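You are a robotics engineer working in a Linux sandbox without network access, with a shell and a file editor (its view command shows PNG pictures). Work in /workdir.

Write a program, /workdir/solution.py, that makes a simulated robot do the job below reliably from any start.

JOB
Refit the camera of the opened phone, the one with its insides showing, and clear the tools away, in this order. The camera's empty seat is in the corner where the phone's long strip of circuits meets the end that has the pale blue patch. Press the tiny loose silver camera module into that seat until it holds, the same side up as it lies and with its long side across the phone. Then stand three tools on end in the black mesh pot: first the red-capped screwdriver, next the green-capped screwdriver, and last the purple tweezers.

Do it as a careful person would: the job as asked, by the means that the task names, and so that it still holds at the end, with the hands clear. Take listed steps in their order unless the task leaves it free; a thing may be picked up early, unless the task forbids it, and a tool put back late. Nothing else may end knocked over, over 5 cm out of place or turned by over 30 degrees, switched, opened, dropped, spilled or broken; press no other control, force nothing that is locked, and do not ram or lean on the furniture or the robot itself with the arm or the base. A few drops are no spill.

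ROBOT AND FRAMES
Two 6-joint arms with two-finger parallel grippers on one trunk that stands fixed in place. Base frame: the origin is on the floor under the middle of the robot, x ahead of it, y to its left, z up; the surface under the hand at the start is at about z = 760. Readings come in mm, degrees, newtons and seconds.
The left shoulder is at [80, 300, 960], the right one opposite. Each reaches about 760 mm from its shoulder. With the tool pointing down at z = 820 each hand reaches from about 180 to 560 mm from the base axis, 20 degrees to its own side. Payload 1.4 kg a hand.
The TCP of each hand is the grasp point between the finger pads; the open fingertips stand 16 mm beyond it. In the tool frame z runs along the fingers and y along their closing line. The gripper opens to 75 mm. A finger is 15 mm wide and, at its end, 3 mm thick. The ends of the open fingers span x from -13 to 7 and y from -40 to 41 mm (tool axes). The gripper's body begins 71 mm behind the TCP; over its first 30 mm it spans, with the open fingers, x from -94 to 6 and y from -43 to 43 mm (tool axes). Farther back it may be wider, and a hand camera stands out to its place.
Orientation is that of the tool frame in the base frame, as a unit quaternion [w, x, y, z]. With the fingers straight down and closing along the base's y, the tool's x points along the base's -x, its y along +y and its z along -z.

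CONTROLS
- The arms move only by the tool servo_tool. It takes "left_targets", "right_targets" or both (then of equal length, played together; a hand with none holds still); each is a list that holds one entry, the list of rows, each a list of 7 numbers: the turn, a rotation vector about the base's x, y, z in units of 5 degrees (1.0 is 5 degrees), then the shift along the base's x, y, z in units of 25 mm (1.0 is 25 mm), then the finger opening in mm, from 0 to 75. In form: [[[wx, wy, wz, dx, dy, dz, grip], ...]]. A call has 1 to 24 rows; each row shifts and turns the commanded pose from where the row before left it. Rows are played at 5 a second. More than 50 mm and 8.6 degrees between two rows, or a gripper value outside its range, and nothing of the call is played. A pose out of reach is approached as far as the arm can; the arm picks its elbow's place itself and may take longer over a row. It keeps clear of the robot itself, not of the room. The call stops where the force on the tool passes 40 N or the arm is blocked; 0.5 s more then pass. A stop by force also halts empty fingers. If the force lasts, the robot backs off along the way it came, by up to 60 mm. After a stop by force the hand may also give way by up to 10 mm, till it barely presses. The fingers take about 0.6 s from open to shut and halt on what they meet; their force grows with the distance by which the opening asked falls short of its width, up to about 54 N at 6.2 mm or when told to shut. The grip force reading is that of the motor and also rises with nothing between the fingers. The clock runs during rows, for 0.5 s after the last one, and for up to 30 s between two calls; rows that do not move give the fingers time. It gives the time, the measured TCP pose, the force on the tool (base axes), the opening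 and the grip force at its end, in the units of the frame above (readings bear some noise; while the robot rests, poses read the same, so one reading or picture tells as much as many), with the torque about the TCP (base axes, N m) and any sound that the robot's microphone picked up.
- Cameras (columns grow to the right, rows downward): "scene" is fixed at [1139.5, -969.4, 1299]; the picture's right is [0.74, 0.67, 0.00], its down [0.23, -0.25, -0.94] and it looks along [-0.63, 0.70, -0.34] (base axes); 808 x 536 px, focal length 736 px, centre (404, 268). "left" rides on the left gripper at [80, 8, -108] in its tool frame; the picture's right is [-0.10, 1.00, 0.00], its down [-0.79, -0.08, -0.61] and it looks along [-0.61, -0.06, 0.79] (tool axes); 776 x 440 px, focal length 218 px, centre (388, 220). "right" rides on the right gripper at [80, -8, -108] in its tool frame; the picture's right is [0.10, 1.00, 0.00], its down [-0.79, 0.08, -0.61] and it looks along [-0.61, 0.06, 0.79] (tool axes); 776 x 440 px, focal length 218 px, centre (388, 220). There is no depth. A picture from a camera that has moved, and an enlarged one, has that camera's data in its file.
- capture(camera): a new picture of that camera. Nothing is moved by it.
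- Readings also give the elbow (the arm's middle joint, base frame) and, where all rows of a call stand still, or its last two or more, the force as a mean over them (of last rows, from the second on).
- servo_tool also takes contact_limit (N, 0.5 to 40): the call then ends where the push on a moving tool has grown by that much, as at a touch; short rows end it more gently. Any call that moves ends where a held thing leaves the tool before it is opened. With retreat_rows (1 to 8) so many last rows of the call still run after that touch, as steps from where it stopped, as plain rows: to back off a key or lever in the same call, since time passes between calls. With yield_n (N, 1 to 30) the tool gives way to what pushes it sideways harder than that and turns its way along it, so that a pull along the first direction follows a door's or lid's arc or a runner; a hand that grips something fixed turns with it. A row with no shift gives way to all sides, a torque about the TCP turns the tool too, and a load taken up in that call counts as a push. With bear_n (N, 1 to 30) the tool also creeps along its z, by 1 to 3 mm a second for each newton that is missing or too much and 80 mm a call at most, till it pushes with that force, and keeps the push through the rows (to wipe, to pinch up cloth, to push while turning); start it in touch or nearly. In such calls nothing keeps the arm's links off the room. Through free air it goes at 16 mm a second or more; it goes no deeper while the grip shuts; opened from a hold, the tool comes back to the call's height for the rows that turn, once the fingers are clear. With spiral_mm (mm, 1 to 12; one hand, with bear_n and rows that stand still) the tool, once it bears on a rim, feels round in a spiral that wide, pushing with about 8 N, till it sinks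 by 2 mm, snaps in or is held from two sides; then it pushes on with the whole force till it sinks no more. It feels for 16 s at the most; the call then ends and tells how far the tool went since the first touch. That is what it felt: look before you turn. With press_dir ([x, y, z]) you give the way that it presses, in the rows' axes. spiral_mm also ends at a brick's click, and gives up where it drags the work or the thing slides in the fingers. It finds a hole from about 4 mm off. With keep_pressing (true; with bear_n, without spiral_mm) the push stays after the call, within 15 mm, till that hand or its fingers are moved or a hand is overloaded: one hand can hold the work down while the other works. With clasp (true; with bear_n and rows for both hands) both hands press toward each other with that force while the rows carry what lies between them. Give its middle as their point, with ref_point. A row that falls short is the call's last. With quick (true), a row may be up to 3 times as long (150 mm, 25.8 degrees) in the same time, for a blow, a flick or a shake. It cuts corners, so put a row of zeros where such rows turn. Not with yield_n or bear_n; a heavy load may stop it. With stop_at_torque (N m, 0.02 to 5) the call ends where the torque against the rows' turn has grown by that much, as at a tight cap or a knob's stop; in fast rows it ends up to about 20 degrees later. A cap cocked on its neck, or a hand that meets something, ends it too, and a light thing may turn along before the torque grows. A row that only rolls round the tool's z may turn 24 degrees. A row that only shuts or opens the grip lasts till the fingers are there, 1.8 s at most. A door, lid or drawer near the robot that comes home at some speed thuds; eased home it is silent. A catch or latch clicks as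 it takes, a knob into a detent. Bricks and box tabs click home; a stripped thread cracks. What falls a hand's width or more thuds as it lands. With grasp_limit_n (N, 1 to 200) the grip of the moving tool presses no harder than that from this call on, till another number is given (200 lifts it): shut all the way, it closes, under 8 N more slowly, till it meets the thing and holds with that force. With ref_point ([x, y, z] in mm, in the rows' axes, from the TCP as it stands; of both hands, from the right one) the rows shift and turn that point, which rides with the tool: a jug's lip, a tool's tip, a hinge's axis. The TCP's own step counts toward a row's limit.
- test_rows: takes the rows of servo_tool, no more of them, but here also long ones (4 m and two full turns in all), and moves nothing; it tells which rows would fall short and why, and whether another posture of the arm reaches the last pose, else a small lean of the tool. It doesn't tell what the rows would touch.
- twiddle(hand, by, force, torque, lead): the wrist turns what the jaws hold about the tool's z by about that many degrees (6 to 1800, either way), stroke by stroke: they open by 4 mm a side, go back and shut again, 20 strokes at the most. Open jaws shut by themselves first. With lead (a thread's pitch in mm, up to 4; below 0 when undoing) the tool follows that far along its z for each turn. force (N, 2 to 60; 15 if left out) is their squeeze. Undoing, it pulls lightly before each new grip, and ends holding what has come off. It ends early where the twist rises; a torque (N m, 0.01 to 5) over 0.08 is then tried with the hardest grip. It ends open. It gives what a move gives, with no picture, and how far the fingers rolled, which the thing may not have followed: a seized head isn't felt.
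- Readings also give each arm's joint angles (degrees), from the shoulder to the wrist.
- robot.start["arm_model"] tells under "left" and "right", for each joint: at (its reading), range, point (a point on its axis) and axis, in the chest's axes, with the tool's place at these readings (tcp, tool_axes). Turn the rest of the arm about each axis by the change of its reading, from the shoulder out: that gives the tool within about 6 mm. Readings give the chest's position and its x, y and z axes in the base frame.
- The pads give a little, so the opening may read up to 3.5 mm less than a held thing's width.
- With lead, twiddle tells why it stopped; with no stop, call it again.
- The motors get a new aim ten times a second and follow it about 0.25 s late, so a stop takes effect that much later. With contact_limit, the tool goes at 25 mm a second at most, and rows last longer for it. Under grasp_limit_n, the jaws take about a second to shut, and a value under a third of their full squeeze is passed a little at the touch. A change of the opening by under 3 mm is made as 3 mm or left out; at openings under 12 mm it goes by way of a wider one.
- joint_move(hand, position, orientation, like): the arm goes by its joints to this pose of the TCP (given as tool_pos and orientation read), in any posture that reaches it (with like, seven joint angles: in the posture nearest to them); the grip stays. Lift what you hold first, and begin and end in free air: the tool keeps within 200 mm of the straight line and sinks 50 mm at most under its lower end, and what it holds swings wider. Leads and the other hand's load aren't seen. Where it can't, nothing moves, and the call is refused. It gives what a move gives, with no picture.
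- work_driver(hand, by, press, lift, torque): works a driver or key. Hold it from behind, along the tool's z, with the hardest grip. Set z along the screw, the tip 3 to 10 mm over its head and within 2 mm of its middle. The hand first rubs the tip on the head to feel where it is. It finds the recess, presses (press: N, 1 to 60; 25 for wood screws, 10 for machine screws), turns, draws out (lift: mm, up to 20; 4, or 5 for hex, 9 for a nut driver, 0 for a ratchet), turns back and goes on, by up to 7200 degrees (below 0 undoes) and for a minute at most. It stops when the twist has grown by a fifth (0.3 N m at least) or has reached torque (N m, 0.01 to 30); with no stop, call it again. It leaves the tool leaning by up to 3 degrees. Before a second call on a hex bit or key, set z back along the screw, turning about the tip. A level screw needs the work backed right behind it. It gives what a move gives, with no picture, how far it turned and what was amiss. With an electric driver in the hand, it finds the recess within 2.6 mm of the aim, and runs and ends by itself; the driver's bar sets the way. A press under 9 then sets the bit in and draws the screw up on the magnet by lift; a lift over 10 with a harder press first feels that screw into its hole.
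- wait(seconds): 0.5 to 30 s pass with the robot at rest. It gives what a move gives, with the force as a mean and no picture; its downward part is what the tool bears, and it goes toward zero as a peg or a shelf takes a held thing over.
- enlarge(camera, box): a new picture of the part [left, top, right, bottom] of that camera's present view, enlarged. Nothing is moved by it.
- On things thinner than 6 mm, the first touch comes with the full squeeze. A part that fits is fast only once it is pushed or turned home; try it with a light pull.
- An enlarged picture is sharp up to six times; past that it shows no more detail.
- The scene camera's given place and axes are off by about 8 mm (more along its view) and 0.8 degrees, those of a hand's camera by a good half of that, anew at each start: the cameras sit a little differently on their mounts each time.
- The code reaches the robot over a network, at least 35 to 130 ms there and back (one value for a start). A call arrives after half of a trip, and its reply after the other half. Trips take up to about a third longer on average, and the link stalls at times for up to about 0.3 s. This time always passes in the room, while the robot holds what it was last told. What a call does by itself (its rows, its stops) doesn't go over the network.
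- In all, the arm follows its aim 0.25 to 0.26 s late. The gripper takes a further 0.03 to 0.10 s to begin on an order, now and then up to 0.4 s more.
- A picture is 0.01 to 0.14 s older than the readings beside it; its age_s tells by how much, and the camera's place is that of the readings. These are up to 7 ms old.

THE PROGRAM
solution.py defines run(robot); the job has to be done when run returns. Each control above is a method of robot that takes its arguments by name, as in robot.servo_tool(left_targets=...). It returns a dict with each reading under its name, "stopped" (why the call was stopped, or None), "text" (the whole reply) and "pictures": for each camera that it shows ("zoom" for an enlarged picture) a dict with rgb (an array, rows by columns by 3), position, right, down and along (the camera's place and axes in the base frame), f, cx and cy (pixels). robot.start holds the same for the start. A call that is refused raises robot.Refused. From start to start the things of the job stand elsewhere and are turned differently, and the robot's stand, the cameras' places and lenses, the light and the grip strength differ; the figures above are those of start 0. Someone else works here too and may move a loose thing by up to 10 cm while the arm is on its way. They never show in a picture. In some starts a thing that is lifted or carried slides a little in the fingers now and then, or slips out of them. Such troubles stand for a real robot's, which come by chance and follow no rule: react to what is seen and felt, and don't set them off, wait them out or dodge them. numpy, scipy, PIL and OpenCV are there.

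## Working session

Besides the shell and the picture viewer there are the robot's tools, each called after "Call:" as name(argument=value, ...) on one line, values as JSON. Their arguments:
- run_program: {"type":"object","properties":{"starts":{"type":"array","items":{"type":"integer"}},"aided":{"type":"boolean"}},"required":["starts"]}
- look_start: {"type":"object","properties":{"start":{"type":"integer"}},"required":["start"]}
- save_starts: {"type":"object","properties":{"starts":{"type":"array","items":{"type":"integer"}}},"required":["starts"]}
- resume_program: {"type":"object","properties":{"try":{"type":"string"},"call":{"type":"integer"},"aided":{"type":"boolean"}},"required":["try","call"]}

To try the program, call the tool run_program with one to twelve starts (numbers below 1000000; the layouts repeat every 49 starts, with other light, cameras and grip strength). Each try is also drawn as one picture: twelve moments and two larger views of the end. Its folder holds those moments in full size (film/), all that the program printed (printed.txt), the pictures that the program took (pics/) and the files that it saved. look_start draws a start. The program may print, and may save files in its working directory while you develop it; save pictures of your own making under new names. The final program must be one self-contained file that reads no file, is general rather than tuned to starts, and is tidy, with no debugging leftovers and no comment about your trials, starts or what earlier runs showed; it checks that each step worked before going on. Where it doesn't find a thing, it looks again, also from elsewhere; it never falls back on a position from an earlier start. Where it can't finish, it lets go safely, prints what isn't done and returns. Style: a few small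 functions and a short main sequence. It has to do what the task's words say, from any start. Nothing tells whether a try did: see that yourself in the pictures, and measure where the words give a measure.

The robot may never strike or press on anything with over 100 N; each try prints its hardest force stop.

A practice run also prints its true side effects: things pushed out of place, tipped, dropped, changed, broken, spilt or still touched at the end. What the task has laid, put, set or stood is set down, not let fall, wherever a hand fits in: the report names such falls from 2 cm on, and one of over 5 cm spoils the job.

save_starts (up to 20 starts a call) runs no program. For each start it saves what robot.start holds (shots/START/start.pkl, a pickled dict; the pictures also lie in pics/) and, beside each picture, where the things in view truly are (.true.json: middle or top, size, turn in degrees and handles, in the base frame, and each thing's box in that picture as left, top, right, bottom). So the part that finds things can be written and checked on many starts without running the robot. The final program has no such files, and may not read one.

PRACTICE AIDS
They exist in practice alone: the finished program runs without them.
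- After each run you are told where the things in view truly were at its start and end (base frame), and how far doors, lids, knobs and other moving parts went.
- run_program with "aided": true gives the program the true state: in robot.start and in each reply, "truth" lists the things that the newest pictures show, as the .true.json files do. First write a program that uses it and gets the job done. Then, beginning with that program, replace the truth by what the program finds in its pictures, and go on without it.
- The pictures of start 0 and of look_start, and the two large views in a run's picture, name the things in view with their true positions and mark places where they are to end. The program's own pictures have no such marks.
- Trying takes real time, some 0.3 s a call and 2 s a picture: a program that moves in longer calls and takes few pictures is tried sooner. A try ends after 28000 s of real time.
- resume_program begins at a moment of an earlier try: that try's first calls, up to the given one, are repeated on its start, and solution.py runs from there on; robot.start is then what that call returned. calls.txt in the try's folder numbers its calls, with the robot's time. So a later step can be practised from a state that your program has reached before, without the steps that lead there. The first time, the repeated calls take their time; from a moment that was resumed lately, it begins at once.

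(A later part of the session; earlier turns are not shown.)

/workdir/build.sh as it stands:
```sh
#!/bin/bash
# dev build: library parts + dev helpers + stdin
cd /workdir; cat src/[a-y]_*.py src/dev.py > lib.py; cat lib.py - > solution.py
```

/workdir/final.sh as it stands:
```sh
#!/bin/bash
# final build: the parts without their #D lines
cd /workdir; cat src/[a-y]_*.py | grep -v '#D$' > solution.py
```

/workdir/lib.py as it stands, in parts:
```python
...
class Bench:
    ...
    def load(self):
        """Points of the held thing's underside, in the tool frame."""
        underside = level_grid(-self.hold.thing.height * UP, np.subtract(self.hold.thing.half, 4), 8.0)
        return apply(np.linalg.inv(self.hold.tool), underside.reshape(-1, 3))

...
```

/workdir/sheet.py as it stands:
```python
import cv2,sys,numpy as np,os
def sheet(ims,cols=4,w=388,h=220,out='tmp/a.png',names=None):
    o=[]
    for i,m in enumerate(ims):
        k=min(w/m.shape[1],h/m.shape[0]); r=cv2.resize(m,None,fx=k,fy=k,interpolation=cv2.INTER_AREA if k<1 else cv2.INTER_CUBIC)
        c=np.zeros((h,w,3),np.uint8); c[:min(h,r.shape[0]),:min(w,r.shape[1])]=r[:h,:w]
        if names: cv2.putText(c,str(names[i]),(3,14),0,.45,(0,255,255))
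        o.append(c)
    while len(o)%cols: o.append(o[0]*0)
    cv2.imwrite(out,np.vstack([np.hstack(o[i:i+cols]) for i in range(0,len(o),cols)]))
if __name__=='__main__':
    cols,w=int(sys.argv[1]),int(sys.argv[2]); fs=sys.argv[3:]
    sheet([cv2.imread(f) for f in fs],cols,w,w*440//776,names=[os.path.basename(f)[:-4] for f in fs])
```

```bash
cd /workdir && grep -v -e " step " -e " leg " -e "foot seen" -e "pot bared" -e "dump.*scene" -e "find pot" -e " bear " -e settle -e "in pot" -e "still mov" runs/071_start3/log.txt | sed 's/  */ /g' | sed -n 12,60p | cut -c1-150
python - <<'E'
import pickle,glob,cv2
from sheet import sheet
ims=[];names=[]
for run,ns in (('071_start389',(9,12,17,20)),('071_start3',None)):
    fs=sorted(glob.glob('runs/%s/v*_confirm.pkl'%run)+glob.glob('runs/%s/v*_seek.pkl'%run))
    if ns: fs=[f for f in fs if int(f.split('/v')[-1][:3]) in ns]
    else:
        k=[i for i,f in enumerate(fs) if 'seek' in f][0]; fs=fs[k-1:k+1]
    for f in fs:
        ims.append(pickle.load(open(f,'rb'))['views'][0]['rgb'][...,::-1].copy()); names.append(f[9:-4])
sheet(ims,2,700,397,names=names)
E
```

```text
128 find module [ 571.55 -162.21 763. ] yaw 9.2 0.77
128 module in seat [ -86.47 -160.93 0. ] yaw -101.9
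128 grip [-4.55 0. 14.47] yaw 180.0 (0, 36, 10, 22) goal [ 565. -195. 763.] yaw -70.8 False
141 confirm camera module [-1.42 0.59 0. ] yaw -0.4 0.94
141 dump 9 confirm
148 touch [-0.43 -0.42 -3.36]
151 shut [3.11 1.17 0.54] 9.3
151 carry 0.0 [ 563.51 -190.7 777.47] yaw 109.2 lifts [ 0. -0. -0. -0. -0. -0. -0. -0. -0. -0. -0. -0. -0.]
172 touch [ 1. -0.07 -2.89]
203 dump 11 over
203 find phone [ 461.04 -131.98 763. ] yaw 21.2 0.71
203 find module [ 560.91 -199.26 763. ] yaw 112.5 0.72
203 module in seat [-117.8 -137.33 0. ] yaw 1.3
203 grip [-0. 0. 13.] yaw 180.0 (0, 0, 10, 22) goal [ 390.31 -139. 772. ] yaw 111.2 True
222 confirm camera module [-1.15 -3.32 0. ] yaw -0.8 0.98
222 dump 14 confirm
229 touch [-0.06 -1.45 -2.38]
232 shut [-1.76 -0.71 0.07] 9.5
232 carry 15.0 [ 385.97 -127.81 791. ] yaw -68.8 lifts [ 0. -0. -0. -0. -0. -0. -0. -0. -0. -0. -0. 10. 10.]
246 confirm seat [-1.18 -0.51 0. ] yaw -0.0 0.97
246 dump 16 confirm
246 confirm camera module [ 1.78 -0.53 0. ] yaw 0.4 0.98
246 dump 17 confirm
246 OFFSET [-6.07 -2.34 -0. ]
258 confirm camera module [1.04 4.33 0. ] yaw 1.4 0.62
258 dump 18 confirm
258 module in seat [1.04 4.33 3. ] yaw 1.4
258 TROUBLE the camera module has missed its seat [] [ 383.12 -145.68 817.55] yaw -69.3 15.6
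282 dump 19 over
282 find phone [ 461.36 -132.06 763. ] yaw 21.1 0.71
282 find module [ 574.54 -322.54 763. ] yaw 24.2 0.47
289 dump 21 seek
289 seek module False [ 346.31 -187.91 765. ] yaw 112.1 0.64 0.0
289 seek module True [ 365.23 -156.95 765. ] yaw 90.5 0.58 0.0
298 dump 22 seek
298 seek module False [ 619.84 -304.9 765. ] yaw 41.9 0.6 0.0
298 seek module True [ 526.02 -275.51 765. ] yaw 133.3 0.72 0.0
306 dump 23 seek
306 seek module False [ 387.28 -140.68 765. ] yaw 112.6 0.7 3.088889
306 seek module True [ 541.82 -183.79 765. ] yaw 102.3 0.39 0.0
311 dump 24 seek
311 seek module False [ 571.06 -255.99 765. ] yaw 12.6 0.57 0.0
311 seek module True [ 519.7 -257.05 765. ] yaw 8.7 0.71 0.0
311 new in phone 13 [-64. -33. 0.]
311 TROUBLE the camera module is not to be seen [] [ 517.53 -205.95 895.2 ] yaw -142.9 15.6
334 dump 25 over
334 find phone [ 460.9 -132.98 763. ] yaw 21.2 0.68
334 find module [ 580.04 -319.88 763. ] yaw 26.5 0.46
340 dump 27 seek
```

View /workdir/tmp/a.png

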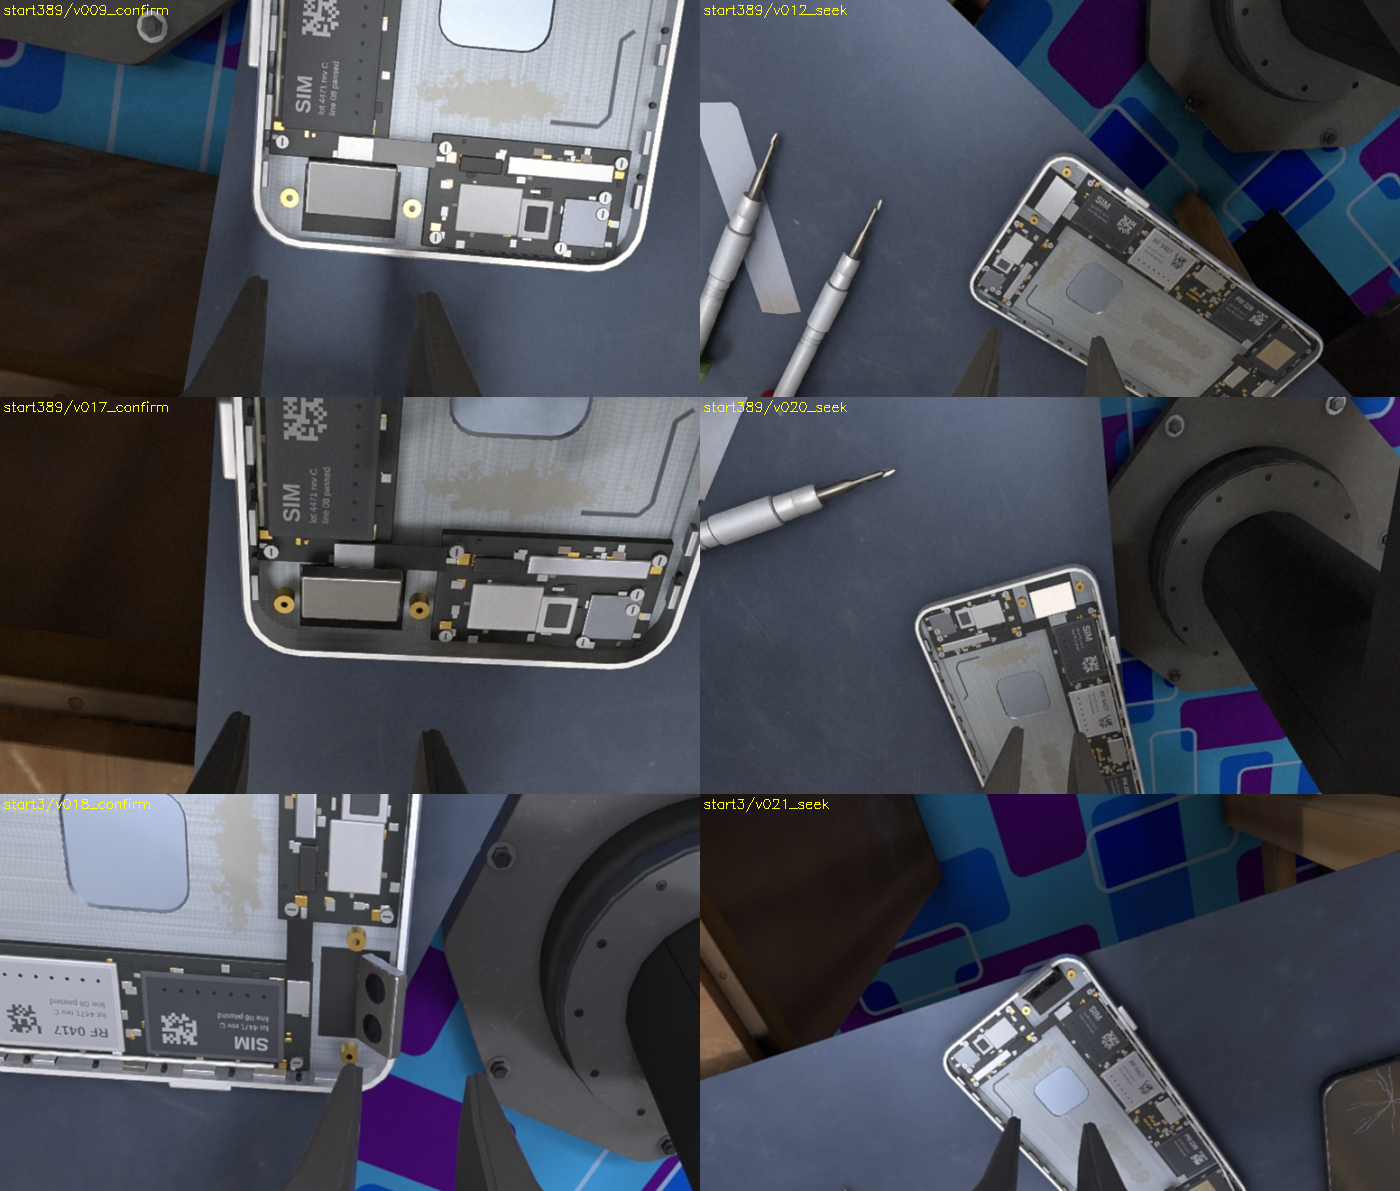

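```bash
cd /workdir && ./build.sh </dev/null && (timeout 560 python t_plan.py "range(0,49,6)" > tmp/p1.txt 2>&1 & timeout 560 python t_plan.py "range(3,49,6)" > tmp/p2.txt 2>&1; wait); cut -c1-190 tmp/p1.txt tmp/p2.txt; ./final.sh; rm -rf tmp/src_v16; cp -r src tmp/src_v16; cp solution.py tmp/final_v16.py; wc -l solution.py; awk 'length>120' solution.py | wc -l; grep -n -e "log(" -e "dump(" -e "#D" -e "open(" solution.py; python -m pyflakes solution.py 2>&1 | head; diff tmp/final_v15.py solution.py
```

```text
0 D(a0 w16 p0 c13)L15/15/15/15s-134 | R(a22 w9 p0 c0)L65/65/65/65s80D(a-30 w9 p0 c0) | D(a-30 w9 p0 c6) UP49 | D(a-30 w15 p0 c7) UP45
6 D(a0 w16 p-10 c2)L15/15/15/15s-1 | D(a-30 w9 p10 c2) | D(a-30 w9 p0 c0) UP49 | R(a-30 w15 p36 c22)L172/165/172/152s80D(a-30 w15 p0 c0)
12 R(a0 w10 p36 c19)L15/15/15/15s-0D(a0 w16 p0 c0)L15/15/15/15s12 | D(a-30 w9 p10 c13) | D(a-30 w9 p0 c0) | R(a22 w15 p30 c16)L65/65/65/65s60D(a-30 w15 p0 c0)
18 D(a0 w16 p0 c12)L15/15/15/15s-84 | D(a-30 w9 p0 c6) | D(a-30 w9 p0 c0) | R(a22 w15 p30 c16)L65/65/65/65s60D(a-30 w15 p0 c0)
24 D(a0 w16 p0 c0)L15/15/15/15s-17 | D(a-30 w9 p0 c1) | D(a-30 w9 p0 c0) | R(a22 w15 p30 c16)L65/65/65/65s60D(a-30 w15 p0 c0)
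30 D(a0 w16 p-10 c13)L15/15/15/15s-68 | D(a-30 w9 p10 c14) | D(a-30 w9 p0 c0) | R(a22 w15 p36 c18)L65/65/65/65s60D(a-30 w15 p0 c0)
36 D(a0 w16 p-10 c12)L15/15/15/15s59 | D(a-30 w9 p0 c0) | D(a-30 w9 p0 c0) UP49 | R(a-30 w15 p30 c7)L65/65/65/65s20D(a-30 w15 p0 c0)
42 D(a0 w16 p10 c2)L15/17/25/25s-10 | D(a-30 w9 p10 c2) | D(a-30 w9 p0 c0) | R(a22 w15 p36 c18)L65/65/65/65s60D(a-30 w15 p0 c0)
48 D(a0 w16 p0 c1)L15/15/15/15s57 | D(a-30 w9 p0 c2) | D(a-30 w9 p0 c0) | D(a-30 w15 p0 c0)
3 R(a0 w10 p36 c16)L15/15/15/15s-80D(a0 w10 p0 c0)L15/16/25/25s3 | D(a-30 w9 p10 c2) | D(a-30 w9 p10 c3) | R(a22 w15 p36 c21)L65/65/65/65s40D(a-30 w15 p0 c0) UP54
9 D(a0 w16 p0 c5)L15/15/15/15s-44 | D(a-30 w9 p0 c0) | D(a-30 w9 p0 c0) | R(a22 w15 p10 c17)L65/65/65/65s80D(a-30 w15 p0 c0)
15 D(a0 w16 p0 c0)L15/20/39/39s83 | D(a-30 w9 p10 c2) | D(a-30 w9 p0 c0) | R(a22 w15 p36 c20)L65/65/65/65s40D(a-30 w15 p0 c0)
21 R(a0 w16 p-20 c9)L15/15/15/15s-20D(a0 w10 p0 c0)L15/15/15/15s9 | D(a-30 w9 p0 c0) | D(a-30 w9 p0 c0) | R(a-30 w15 p20 c5)L65/65/65/65s-80D(a-30 w15 p0 c0)
27 D(a0 w16 p-20 c6)L15/15/15/15s63 | D(a-30 w9 p0 c0) | D(a-30 w9 p0 c0) | R(a22 w15 p30 c16)L65/65/65/65s40D(a-30 w15 p0 c0)
33 D(a0 w16 p-20 c14)L15/15/15/15s-102 | R(a22 w9 p0 c0)L65/65/65/65s-20D(a-30 w9 p0 c0) | D(a-30 w9 p0 c0) UP50 | R(a22 w15 p36 c19)L65/65/65/65s20D(a-30 w15 p0 c0)
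39 R(a0 w16 p-20 c14)L15/15/15/15s40D(a0 w10 p0 c1)L15/15/15/15s43 | R(a22 w9 p0 c0)L65/65/65/65s0D(a-30 w9 p0 c1) | D(a-30 w9 p0 c3) | R(a22 w15 p36 c22)L65/65/65/65s20D(a-30 w15 p0 c0)
45 D(a0 w16 p0 c8)L15/15/15/15s75 | D(a-30 w9 p0 c6) | D(a-30 w9 p0 c0) | R(a22 w15 p30 c16)L65/65/65/65s-100D(a-30 w15 p0 c0)
1216 solution.py
0
433:    return lambda image, step: cv2.GaussianBlur(np.float32(np.log(image + 12.0) @ weights), (3, 3), 0.7)
611:    seen = np.log(np.array([[view.sample(layer) for layer in spots] for view in views]) + 12.0)
612:    seen -= np.nanmedian(np.log(mosaic(views, bench_grid(2.0, 8.0)) + 12.0), axis=(0, 1))
python3.13: No module named pyflakes
558,559c558,561
<     place, score = refine([view], thing, search([view], thing, expected[:3, 3], reach, [yaw_of(expected)]))
<     if score < least or np.linalg.norm((place - expected)[:3, 3]) > 1.5 * reach:
---
>     centre, yaw = expected[:3, 3], yaw_of(expected)
>     guesses = pose(centre, turn("z", yaw)), search([view], thing, centre, reach, [yaw])
>     place, score = max((refine([view], thing, guess) for guess in guesses), key=lambda found: found[1])
>     if score < least or np.linalg.norm(place[:3, 3] - centre) > 1.5 * reach:
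796a799,804
> def straddles(bench, place, grip):
>     """Whether one finger would come down in the phone and one outside it, so that they would clamp its wall."""
>     tips = [(0, side * (grip.opening / 2 + 1.5), 16) for side in (-1, 1)]
>     return np.not_equal(*bench.height_at(apply(place @ grip.tool, tips)) % CLUTTER > 1)
> 
> 
802c810
<     return hand_cost(bench, place, grip) + grip.cost + landing
---
>     return hand_cost(bench, place, grip) + grip.cost + landing + 100 * straddles(bench, place, grip)
1042c1050
<     module = confirm(view, LENSES, arm.tool() @ np.linalg.inv(bench.hold.tool), 0.6)
---
>     module = confirm(view, LENSES, arm.tool() @ np.linalg.inv(bench.hold.tool), 0.6, 3.0)
```

Call:
run_program(starts=[397,398,399,400,401,402,403,404,405,406,407,408])

```text
start 397: the program ran to its end; ended at 520 s after 358 calls; force stops 0; side effects: none; picture: runs/072_start397/film.png
truly, at the start (base frame, mm): opened phone middle [328.0, -150.0, 763.0], turned 87.0 degrees; red-capped screwdriver middle [428.0, -267.0, 766.0], turned 87.0 degrees; pen pot middle [588.0, -185.0, 809.0], turned 89.0 degrees; green-capped screwdriver middle [432.0, -310.0, 766.0], turned 87.0 degrees; purple tweezers middle [553.0, -313.0, 766.0], turned 39.0 degrees; steel pry card middle [413.0, -310.0, 760.0], turned -138.0 degrees; green swivel cap middle [493.0, -302.0, 770.0], turned to -2.9 degrees (shut 0.0, open 360.0); red swivel cap middle [489.0, -259.0, 770.0], turned to -2.9 degrees (shut 0.0, open 360.0); heating plate switch middle [413.0, -418.0, 780.0], turned to -11.0 degrees (shut -11.0, open 11.0); steel tweezers leg middle [498.0, -329.0, 763.0], turned to -0.0 degrees (shut 0.0, open 1.0); steel tweezers middle [493.0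, -325.0, 763.0], turned -154.0 degrees; purple tweezers leg middle [549.0, -313.0, 766.0], turned to -0.0 degrees (shut 0.0, open 1.0); opened phone side key middle [288.0, -188.0, 764.0], slid to -0.0 (shut 0.0, open 1.0); camera module middle [490.0, -170.0, 761.0], turned -82.0 degrees; tape roll middle [566.0, -370.0, 770.0], turned -160.0 degrees; bubble wrap middle [582.0, -366.0, 761.0], its own corners [[533.0, -314.0, 761.0], [527.0, -410.0, 761.0], [631.0, -418.0, 761.0], [637.0, -322.0, 761.0]], 100% lying open
truly, at the end (base frame, mm): opened phone middle [328.0, -150.0, 763.0], turned 87.0 degrees; red-capped screwdriver middle [606.0, -186.0, 813.0], turned -24.0 degrees; pen pot middle [596.0, -183.0, 809.0], turned 88.0 degrees; green-capped screwdriver middle [595.0, -186.0, 813.0], turned 38.0 degrees; purple tweezers middle [588.0, -181.0, 820.0], turned -143.0 degrees; steel pry card middle [413.0, -310.0, 760.0], turned -138.0 degrees; camera module middle [306.0, -217.0, 763.0], turned -92.0 degrees; heating plate switch middle [413.0, -418.0, 780.0], turned to -11.0 degrees (shut -11.0, open 11.0); steel tweezers leg middle [498.0, -329.0, 763.0], turned to -0.0 degrees (shut 0.0, open 1.0); steel tweezers middle [493.0, -325.0, 763.0], turned -154.0 degrees; white phone middle [456.0, 79.0, 765.0], turned -85.0 degrees; purple tweezers leg middle [590.0, -183.0, 823.0], turned to -0.0 degrees (shut 0.0, open 1.0); yellowed phone case middle [456.0, 79.0, 765.0], turned -85.0 degrees; tape roll middle [567.0, -372.0, 770.0], turned -160.0 degrees; green swivel cap middle [626.0, -203.0, 864.0], turned to -20.9 degrees (shut 0.0, open 360.0); red swivel cap middle [614.0, -152.0, 864.0], turned to -2.3 degrees (shut 0.0, open 360.0)
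truly, parts that move: green swivel cap turns from 0 (shut) to 360 (open) degrees: -2.9 at the start, -21 to -0.6 on the way, -20.9 at the end; red swivel cap turns from 0 (shut) to 360 (open) degrees: -2.9 at the start, -2.9 to 6.7 on the way, -2.3 at the end; heating plate switch turns from -11 (shut) to 11 (open) degrees: -11 at the start, -11 to -11 on the way, -11 at the end; steel tweezers leg turns from 0 (shut) to 1 (open) degrees: -0 at the start, -0 to -0 on the way, -0 at the end; purple tweezers leg turns from 0 (shut) to 1 (open) degrees: -0 at the start, -0 to 1.1 on the way, -0 at the end; opened phone side key slides from 0 (shut) to 1 (open) mm: -0 at the start, -0 to -0 on the way, -0 at the end; heating plate dial turns from 0 (shut) to 240 (open) degrees: 0 at the start, 0 to 0 on the way, 0 at the end; cracked black phone side key slides from 0 (shut) to 1 (open) mm: -0 at the start, -0 to -0 on the way, -0 at the end
The job is done.

start 398: the program ran to its end; ended at 520 s after 365 calls; force stops 0; side effects: none; picture: runs/072_start398/film.png
truly, at the start (base frame, mm): opened phone middle [464.0, -142.0, 763.0], turned -83.0 degrees; red-capped screwdriver middle [478.0, -267.0, 766.0], turned 87.0 degrees; pen pot middle [649.0, -185.0, 809.0], turned -96.0 degrees; green-capped screwdriver middle [482.0, -310.0, 766.0], turned 87.0 degrees; purple tweezers middle [650.0, -269.0, 764.0], turned -3.0 degrees; steel pry card middle [463.0, -310.0, 760.0], turned -138.0 degrees; heating plate switch middle [463.0, -418.0, 780.0], turned to -11.0 degrees (shut -11.0, open 11.0); green swivel cap middle [543.0, -302.0, 770.0], turned to -2.9 degrees (shut 0.0, open 360.0); red swivel cap middle [539.0, -259.0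, 770.0], turned to -2.9 degrees (shut 0.0, open 360.0); steel tweezers leg middle [548.0, -329.0, 763.0], turned to -0.0 degrees (shut 0.0, open 1.0); steel tweezers middle [543.0, -325.0, 763.0], turned -154.0 degrees; tape roll middle [616.0, -370.0, 770.0], turned -160.0 degrees; heating plate dial middle [464.0, -541.0, 788.0], turned to 0.0 degrees (shut 0.0, open 240.0); white phone middle [506.0, 79.0, 765.0], turned -85.0 degrees; yellowed phone case middle [506.0, 79.0, 765.0], turned -85.0 degrees; bubble wrap middle [632.0, -366.0, 761.0], its own corners [[583.0, -314.0, 761.0], [577.0, -410.0, 761.0], [680.0, -418.0, 761.0], [687.0, -322.0, 761.0]], 100% lying open
truly, at the end (base frame, mm): opened phone middle [464.0, -142.0, 763.0], turned -83.0 degrees; red-capped screwdriver middle [636.0, -177.0, 813.0], turned -109.0 degrees; pen pot middle [625.0, -180.0, 809.0], turned -91.0 degrees; green-capped screwdriver middle [626.0, -187.0, 813.0], turned -5.0 degrees; purple tweezers middle [621.0, -176.0, 819.0], turned -172.0 degrees; steel pry card middle [462.0, -311.0, 760.0], turned -138.0 degrees; heating plate switch middle [463.0, -418.0, 780.0], turned to -11.0 degrees (shut -11.0, open 11.0); steel tweezers leg middle [548.0, -329.0, 763.0], turned to -0.0 degrees (shut 0.0, open 1.0); steel tweezers middle [543.0, -325.0, 763.0], turned -154.0 degrees; white phone middle [506.0, 79.0, 765.0], turned -85.0 degrees; yellowed phone case middle [506.0, 79.0, 765.0], turned -85.0 degrees; camera module middle [475.0, -72.0, 763.0], turned -83.0 degrees; purple tweezers leg middle [623.0, -179.0, 821.0], turned to -0.0 degrees (shut 0.0, open 1.0); red swivel cap middle [624.0, -144.0, 864.0], turned to 20.9 degrees (shut 0.0, open 360.0); tape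 roll middle [616.0, -370.0, 770.0], turned -160.0 degrees; heating plate dial middle [464.0, -541.0, 788.0], turned to 0.0 degrees (shut 0.0, open 240.0)
truly, parts that move: heating plate switch turns from -11 (shut) to 11 (open) degrees: -11 at the start, -11 to -11 on the way, -11 at the end; green swivel cap turns from 0 (shut) to 360 (open) degrees: -2.9 at the start, -4.7 to 7 on the way, -2.7 at the end; red swivel cap turns from 0 (shut) to 360 (open) degrees: -2.9 at the start, -4.3 to 23.6 on the way, 20.9 at the end; steel tweezers leg turns from 0 (shut) to 1 (open) degrees: -0 at the start, -0 to -0 on the way, -0 at the end; heating plate dial turns from 0 (shut) to 240 (open) degrees: 0 at the start, 0 to 0 on the way, 0 at the end; white phone side key slides from 0 (shut) to 1 (open) mm: -0 at the start, -0 to -0 on the way, -0 at the end; purple tweezers leg turns from 0 (shut) to 1 (open) degrees: -0 at the start, -0 to 0.7 on the way, -0 at the end; cracked black phone side key slides from 0 (shut) to 1 (open) mm: -0 at the start, -0 to -0 on the way, -0 at the end
The job is done.

start 399: the program ran to its end; ended at 580 s after 442 calls; force stops 0; side effects: none; picture: runs/072_start399/film.png
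truly, at the start (base frame, mm): opened phone middle [368.0, -156.0, 763.0], turned -44.0 degrees; red-capped screwdriver middle [428.0, -267.0, 766.0], turned 87.0 degrees; pen pot middle [591.0, -202.0, 809.0], turned -64.0 degrees; green-capped screwdriver middle [432.0, -310.0, 766.0], turned 87.0 degrees; purple tweezers middle [429.0, -377.0, 764.0], turned -173.0 degrees; steel pry card middle [413.0, -310.0, 760.0], turned -138.0 degrees; purple tweezers leg middle [432.0, -380.0, 764.0], turned to -0.0 degrees (shut 0.0, open 1.0); green swivel cap middle [493.0, -302.0, 770.0], turned to -2.9 degrees (shut 0.0, open 360.0); red swivel cap middle [489.0, -259.0, 770.0], turned to -2.9 degrees (shut 0.0, open 360.0); heating plate switch middle [413.0, -418.0, 780.0], turned to -11.0 degrees (shut -11.0, open 11.0); steel tweezers leg middle [498.0, -329.0, 763.0], turned to -0.0 degrees (shut 0.0, open 1.0); steel tweezers middle [493.0, -325.0, 763.0], turned -154.0 degrees; camera module middle [490.0, -170.0, 761.0], turned -82.0 degrees; tape roll middle [566.0, -370.0, 770.0], turned -160.0 degrees; bubble wrap middle [582.0, -366.0, 761.0], its own corners [[533.0, -314.0, 761.0], [527.0, -410.0, 761.0], [630.0, -418.0, 761.0], [637.0, -322.0, 761.0]], 100% lying open; screen heating plate middle [511.0, -494.0, 771.0], turned -93.0 degrees
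truly, at the end (base frame, mm): opened phone middle [368.0, -156.0, 763.0], turned -44.0 degrees; red-capped screwdriver middle [596.0, -204.0, 813.0], turned -12.0 degrees; pen pot middle [591.0, -203.0, 809.0], turned -64.0 degrees; green-capped screwdriver middle [585.0, -215.0, 813.0], turned -117.0 degrees; purple tweezers middle [587.0, -198.0, 820.0], turned -173.0 degrees; steel pry card middle [413.0, -310.0, 760.0], turned -138.0 degrees; heating plate switch middle [413.0, -418.0, 780.0], turned to -11.0 degrees (shut -11.0, open 11.0); steel tweezers leg middle [498.0, -329.0, 763.0], turned to -0.0 degrees (shut 0.0, open 1.0); steel tweezers middle [493.0, -325.0, 763.0], turned -154.0 degrees; green swivel cap middle [617.0, -227.0, 865.0], turned to -38.7 degrees (shut 0.0, open 360.0); purple tweezers leg middle [590.0, -200.0, 822.0], turned to -0.0 degrees (shut 0.0, open 1.0); white phone middle [456.0, 79.0, 765.0], turned -85.0 degrees; yellowed phone case middle [456.0, 79.0, 765.0], turned -85.0 degrees; tape roll middle [566.0, -370.0, 770.0], turned -160.0 degrees; red swivel cap middle [611.0, -173.0, 864.0], turned to 10.3 degrees (shut 0.0, open 360.0); opened phone side key middle [365.0, -101.0, 764.0], slid to -0.0 (shut 0.0, open 1.0)
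truly, parts that move: purple tweezers leg turns from 0 (shut) to 1 (open) degrees: -0 at the start, -0 to 1.1 on the way, -0 at the end; green swivel cap turns from 0 (shut) to 360 (open) degrees: -2.9 at the start, -38.7 to 0.9 on the way, -38.7 at the end; red swivel cap turns from 0 (shut) to 360 (open) degrees: -2.9 at the start, -3 to 10.4 on the way, 10.3 at the end; heating plate switch turns from -11 (shut) to 11 (open) degrees: -11 at the start, -11 to -11 on the way, -11 at the end; steel tweezers leg turns from 0 (shut) to 1 (open) degrees: -0 at the start, -0 to -0 on the way, -0 at the end; heating plate dial turns from 0 (shut) to 240 (open) degrees: 0 at the start, 0 to 0 on the way, 0 at the end; opened phone side key slides from 0 (shut) to 1 (open) mm: -0 at the start, -0 to -0 on the way, -0 at the end; white phone side key slides from 0 (shut) to 1 (open) mm: -0 at the start, -0 to -0 on the way, -0 at the end
Trying again: stopped in row 5 (right hand): the held thing left the tool
Trying again: stopped in row 6 (right hand): the held thing left the tool
The job is done.

start 400: the program ran to its end; ended at 554 s after 419 calls; force stops 0; side effects: none; picture: runs/072_start400/film.png
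truly, at the start (base frame, mm): opened phone middle [440.0, -205.0, 763.0], turned 102.0 degrees; red-capped screwdriver middle [478.0, -317.0, 766.0], turned 87.0 degrees; pen pot middle [629.0, -153.0, 809.0], turned -99.0 degrees; green-capped screwdriver middle [482.0, -360.0, 766.0], turned 87.0 degrees; purple tweezers middle [603.0, -363.0, 766.0], turned 39.0 degrees; steel pry card middle [463.0, -360.0, 760.0], turned -138.0 degrees; red swivel cap middle [539.0, -309.0, 770.0], turned to -2.9 degrees (shut 0.0, open 360.0); green swivel cap middle [543.0, -352.0, 770.0], turned to -2.9 degrees (shut 0.0, open 360.0); camera module middle [540.0, -220.0, 761.0], turned -82.0 degrees; heating plate switch middle [463.0, -468.0, 780.0], turned to -11.0 degrees (shut -11.0, open 11.0); steel tweezers leg middle [548.0, -379.0, 763.0], turned to -0.0 degrees (shut 0.0, open 1.0); steel tweezers middle [543.0, -375.0, 763.0], turned -154.0 degrees; purple tweezers leg middle [599.0, -363.0, 766.0], turned to -0.0 degrees (shut 0.0, open 1.0); tape roll middle [616.0, -420.0, 770.0], turned -160.0 degrees; bubble wrap middle [632.0, -416.0, 761.0], its own corners [[583.0, -364.0, 761.0], [577.0, -460.0, 761.0], [681.0, -468.0, 761.0], [687.0, -372.0, 761.0]], 100% lying open; cracked black phone middle [505.0, -54.0, 764.0], turned -88.0 degrees
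truly, at the end (base frame, mm): opened phone middle [440.0, -205.0, 763.0], turned 102.0 degrees; red-capped screwdriver middle [634.0, -157.0, 813.0], turned -135.0 degrees; pen pot middle [628.0, -154.0, 809.0], turned -99.0 degrees; green-capped screwdriver middle [624.0, -169.0, 814.0], turned -81.0 degrees; purple tweezers middle [627.0, -158.0, 818.0], turned 173.0 degrees; opened phone side key middle [411.0, -252.0, 764.0], slid to -0.0 (shut 0.0, open 1.0); camera module middle [436.0, -276.0, 763.0], turned -79.0 degrees; steel pry card middle [463.0, -362.0, 760.0], turned -138.0 degrees; heating plate switch middle [463.0, -468.0, 780.0], turned to -11.0 degrees (shut -11.0, open 11.0); steel tweezers leg middle [548.0, -379.0, 763.0], turned to -0.0 degrees (shut 0.0, open 1.0); steel tweezers middle [543.0, -375.0, 763.0], turned -154.0 degrees; white phone middle [506.0, 29.0, 765.0], turned -85.0 degrees; yellowed phone case middle [506.0, 29.0, 765.0], turned -85.0 degrees; purple tweezers leg middle [629.0, -161.0, 819.0], turned to -0.0 degrees (shut 0.0, open 1.0); green swivel cap middle [657.0, -176.0, 866.0], turned to 20.6 degrees (shut 0.0, open 360.0); tape roll middle [616.0, -420.0, 770.0], turned -160.0 degrees
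truly, parts that move: red swivel cap turns from 0 (shut) to 360 (open) degrees: -2.9 at the start, -43.9 to -2.9 on the way, -43.9 at the end; green swivel cap turns from 0 (shut) to 360 (open) degrees: -2.9 at the start, -21 to 28 on the way, 20.6 at the end; heating plate switch turns from -11 (shut) to 11 (open) degrees: -11 at the start, -11 to -11 on the way, -11 at the end; steel tweezers leg turns from 0 (shut) to 1 (open) degrees: -0 at the start, -0 to -0 on the way, -0 at the end; purple tweezers leg turns from 0 (shut) to 1 (open) degrees: -0 at the start, -0 to 1.1 on the way, -0 at the end; heating plate dial turns from 0 (shut) to 240 (open) degrees: 0 at the start, 0 to 0 on the way, 0 at the end; white phone side key slides from 0 (shut) to 1 (open) mm: -0 at the start, -0 to -0 on the way, -0 at the end; opened phone side key slides from 0 (shut) to 1 (open) mm: -0 at the start, -0 to -0 on the way, -0 at the end
Trying again: stopped in row 5 (right hand): the held thing left the tool
The job is done.

start 401: the program ran to its end; ended at 503 s after 367 calls; force stops 0; side effects: none; picture: runs/072_start401/film.png
truly, at the start (base frame, mm): opened phone middle [383.0, -153.0, 763.0], turned 54.0 degrees; red-capped screwdriver middle [428.0, -267.0, 766.0], turned 87.0 degrees; pen pot middle [584.0, -135.0, 809.0], turned 149.0 degrees; green-capped screwdriver middle [432.0, -310.0, 766.0], turned 87.0 degrees; purple tweezers middle [553.0, -313.0, 766.0], turned 39.0 degrees; steel pry card middle [413.0, -310.0, 760.0], turned -138.0 degrees; green swivel cap middle [493.0, -302.0, 770.0], turned to -2.9 degrees (shut 0.0, open 360.0); red swivel cap middle [489.0, -259.0, 770.0], turned to -2.9 degrees (shut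 0.0, open 360.0); heating plate switch middle [413.0, -418.0, 780.0], turned to -11.0 degrees (shut -11.0, open 11.0); steel tweezers leg middle [498.0, -329.0, 763.0], turned to -0.0 degrees (shut 0.0, open 1.0); steel tweezers middle [493.0, -325.0, 763.0], turned -154.0 degrees; purple tweezers leg middle [549.0, -313.0, 766.0], turned to -0.0 degrees (shut 0.0, open 1.0); camera module middle [490.0, -170.0, 761.0], turned -82.0 degrees; tape roll middle [566.0, -370.0, 770.0], turned -160.0 degrees; bubble wrap middle [582.0, -366.0, 761.0], its own corners [[533.0, -314.0, 761.0], [527.0, -410.0, 761.0], [631.0, -418.0, 761.0], [637.0, -322.0, 761.0]], 100% lying open; screen heating plate middle [511.0, -494.0, 771.0], turned -93.0 degrees
truly, at the end (base frame, mm): opened phone middle [383.0, -153.0, 763.0], turned 54.0 degrees; red-capped screwdriver middle [591.0, -137.0, 813.0], turned 96.0 degrees; pen pot middle [583.0, -135.0, 809.0], turned 150.0 degrees; green-capped screwdriver middle [584.0, -146.0, 814.0], turned 41.0 degrees; purple tweezers middle [579.0, -133.0, 820.0], turned -158.0 degrees; steel pry card middle [413.0, -310.0, 760.0], turned -138.0 degrees; heating plate switch middle [413.0, -418.0, 780.0], turned to -11.0 degrees (shut -11.0, open 11.0); steel tweezers leg middle [498.0, -329.0, 763.0], turned to -0.0 degrees (shut 0.0, open 1.0); steel tweezers middle [493.0, -325.0, 763.0], turned -154.0 degrees; camera module middle [327.0, -197.0, 763.0], turned -126.0 degrees; white phone middle [456.0, 79.0, 765.0], turned -85.0 degrees; yellowed phone case middle [456.0, 79.0, 765.0], turned -85.0 degrees; tape roll middle [566.0, -370.0, 770.0], turned -160.0 degrees; bubble wrap middle [582.0, -366.0, 761.0], its own corners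 [[533.0, -314.0, 761.0], [527.0, -410.0, 761.0], [630.0, -418.0, 761.0], [637.0, -322.0, 761.0]], 100% lying open; purple tweezers leg middle [580.0, -135.0, 823.0], turned to -0.0 degrees (shut 0.0, open 1.0); green swivel cap middle [617.0, -152.0, 867.0], turned to 17.4 degrees (shut 0.0, open 360.0)
truly, parts that move: green swivel cap turns from 0 (shut) to 360 (open) degrees: -2.9 at the start, -2.9 to 18 on the way, 17.4 at the end; red swivel cap turns from 0 (shut) to 360 (open) degrees: -2.9 at the start, -13.2 to -2.9 on the way, -13.2 at the end; heating plate switch turns from -11 (shut) to 11 (open) degrees: -11 at the start, -11 to -11 on the way, -11 at the end; steel tweezers leg turns from 0 (shut) to 1 (open) degrees: -0 at the start, -0 to -0 on the way, -0 at the end; purple tweezers leg turns from 0 (shut) to 1 (open) degrees: -0 at the start, -0 to 1.1 on the way, -0 at the end; heating plate dial turns from 0 (shut) to 240 (open) degrees: 0 at the start, 0 to 0 on the way, 0 at the end; cracked black phone side key slides from 0 (shut) to 1 (open) mm: -0 at the start, -0 to -0 on the way, -0 at the end; white phone side key slides from 0 (shut) to 1 (open) mm: -0 at the start, -0 to -0 on the way, -0 at the end
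The job is done.

start 402: the program ran to its end; ended at 557 s after 405 calls; force stops 0; side effects: none; picture: runs/072_start402/film.png
truly, at the start (base frame, mm): opened phone middle [402.0, -142.0, 763.0], turned -85.0 degrees; red-capped screwdriver middle [428.0, -267.0, 766.0], turned 87.0 degrees; pen pot middle [568.0, -186.0, 809.0], turned 127.0 degrees; green-capped screwdriver middle [432.0, -310.0, 766.0], turned 87.0 degrees; purple tweezers middle [410.0, -370.0, 764.0], turned -166.0 degrees; steel pry card middle [413.0, -310.0, 760.0], turned -138.0 degrees; purple tweezers leg middle [414.0, -372.0, 764.0], turned to -0.0 degrees (shut 0.0, open 1.0); green swivel cap middle [493.0, -302.0, 770.0], turned to -2.9 degrees (shut 0.0, open 360.0); red swivel cap middle [489.0, -259.0, 770.0], turned to -2.9 degrees (shut 0.0, open 360.0); heating plate switch middle [413.0, -418.0, 780.0], turned to -11.0 degrees (shut -11.0, open 11.0); steel tweezers leg middle [498.0, -329.0, 763.0], turned to -0.0 degrees (shut 0.0, open 1.0); steel tweezers middle [493.0, -325.0, 763.0], turned -154.0 degrees; camera module middle [490.0, -170.0, 761.0], turned -82.0 degrees; tape roll middle [566.0, -370.0, 770.0], turned -160.0 degrees; bubble wrap middle [582.0, -366.0, 761.0], its own corners [[533.0, -314.0, 761.0], [527.0, -410.0, 761.0], [630.0, -418.0, 761.0], [637.0, -322.0, 761.0]], 100% lying open; screen heating plate middle [511.0, -494.0, 771.0], turned -93.0 degrees
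truly, at the end (base frame, mm): opened phone middle [402.0, -142.0, 763.0], turned -85.0 degrees; red-capped screwdriver middle [584.0, -172.0, 820.0], turned 61.0 degrees; pen pot middle [568.0, -186.0, 809.0], turned 127.0 degrees; green-capped screwdriver middle [570.0, -185.0, 813.0], turned -60.0 degrees; purple tweezers middle [564.0, -188.0, 820.0], turned -162.0 degrees; steel pry card middle [413.0, -311.0, 760.0], turned -138.0 degrees; heating plate switch middle [413.0, -418.0, 780.0], turned to -11.0 degrees (shut -11.0, open 11.0); steel tweezers leg middle [498.0, -329.0, 763.0], turned to -0.0 degrees (shut 0.0, open 1.0); steel tweezers middle [493.0, -325.0, 763.0], turned -155.0 degrees; purple tweezers leg middle [566.0, -190.0, 822.0], turned to -0.0 degrees (shut 0.0, open 1.0); green swivel cap middle [602.0, -200.0, 864.0], turned to -3.5 degrees (shut 0.0, open 360.0); red swivel cap middle [597.0, -160.0, 880.0], turned to 1.0 degrees (shut 0.0, open 360.0); white phone middle [456.0, 79.0, 765.0], turned -85.0 degrees; yellowed phone case middle [456.0, 79.0, 765.0], turned -85.0 degrees; tape roll middle [566.0, -370.0, 770.0], turned -160.0 degrees; bubble wrap middle [582.0, -366.0, 761.0], its own corners [[533.0, -314.0, 761.0], [527.0, -410.0, 761.0], [631.0, -418.0, 761.0], [637.0, -322.0, 761.0]], 100% lying open
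truly, parts that move: purple tweezers leg turns from 0 (shut) to 1 (open) degrees: -0 at the start, -0 to -0 on the way, -0 at the end; green swivel cap turns from 0 (shut) to 360 (open) degrees: -2.9 at the start, -3.8 to -2.9 on the way, -3.5 at the end; red swivel cap turns from 0 (shut) to 360 (open) degrees: -2.9 at the start, -2.9 to 4.2 on the way, 1 at the end; heating plate switch turns from -11 (shut) to 11 (open) degrees: -11 at the start, -11 to -11 on the way, -11 at the end; steel tweezers leg turns from 0 (shut) to 1 (open) degrees: -0 at the start, -0 to -0 on the way, -0 at the end; heating plate dial turns from 0 (shut) to 240 (open) degrees: 0 at the start, 0 to 0 on the way, 0 at the end; cracked black phone side key slides from 0 (shut) to 1 (open) mm: -0 at the start, -0 to -0 on the way, -0 at the end; white phone side key slides from 0 (shut) to 1 (open) mm: -0 at the start, -0 to -0 on the way, -0 at the end
The job is done.

start 403: the program ran to its end; ended at 605 s after 456 calls; force stops 0; side effects: none; picture: runs/072_start403/film.png
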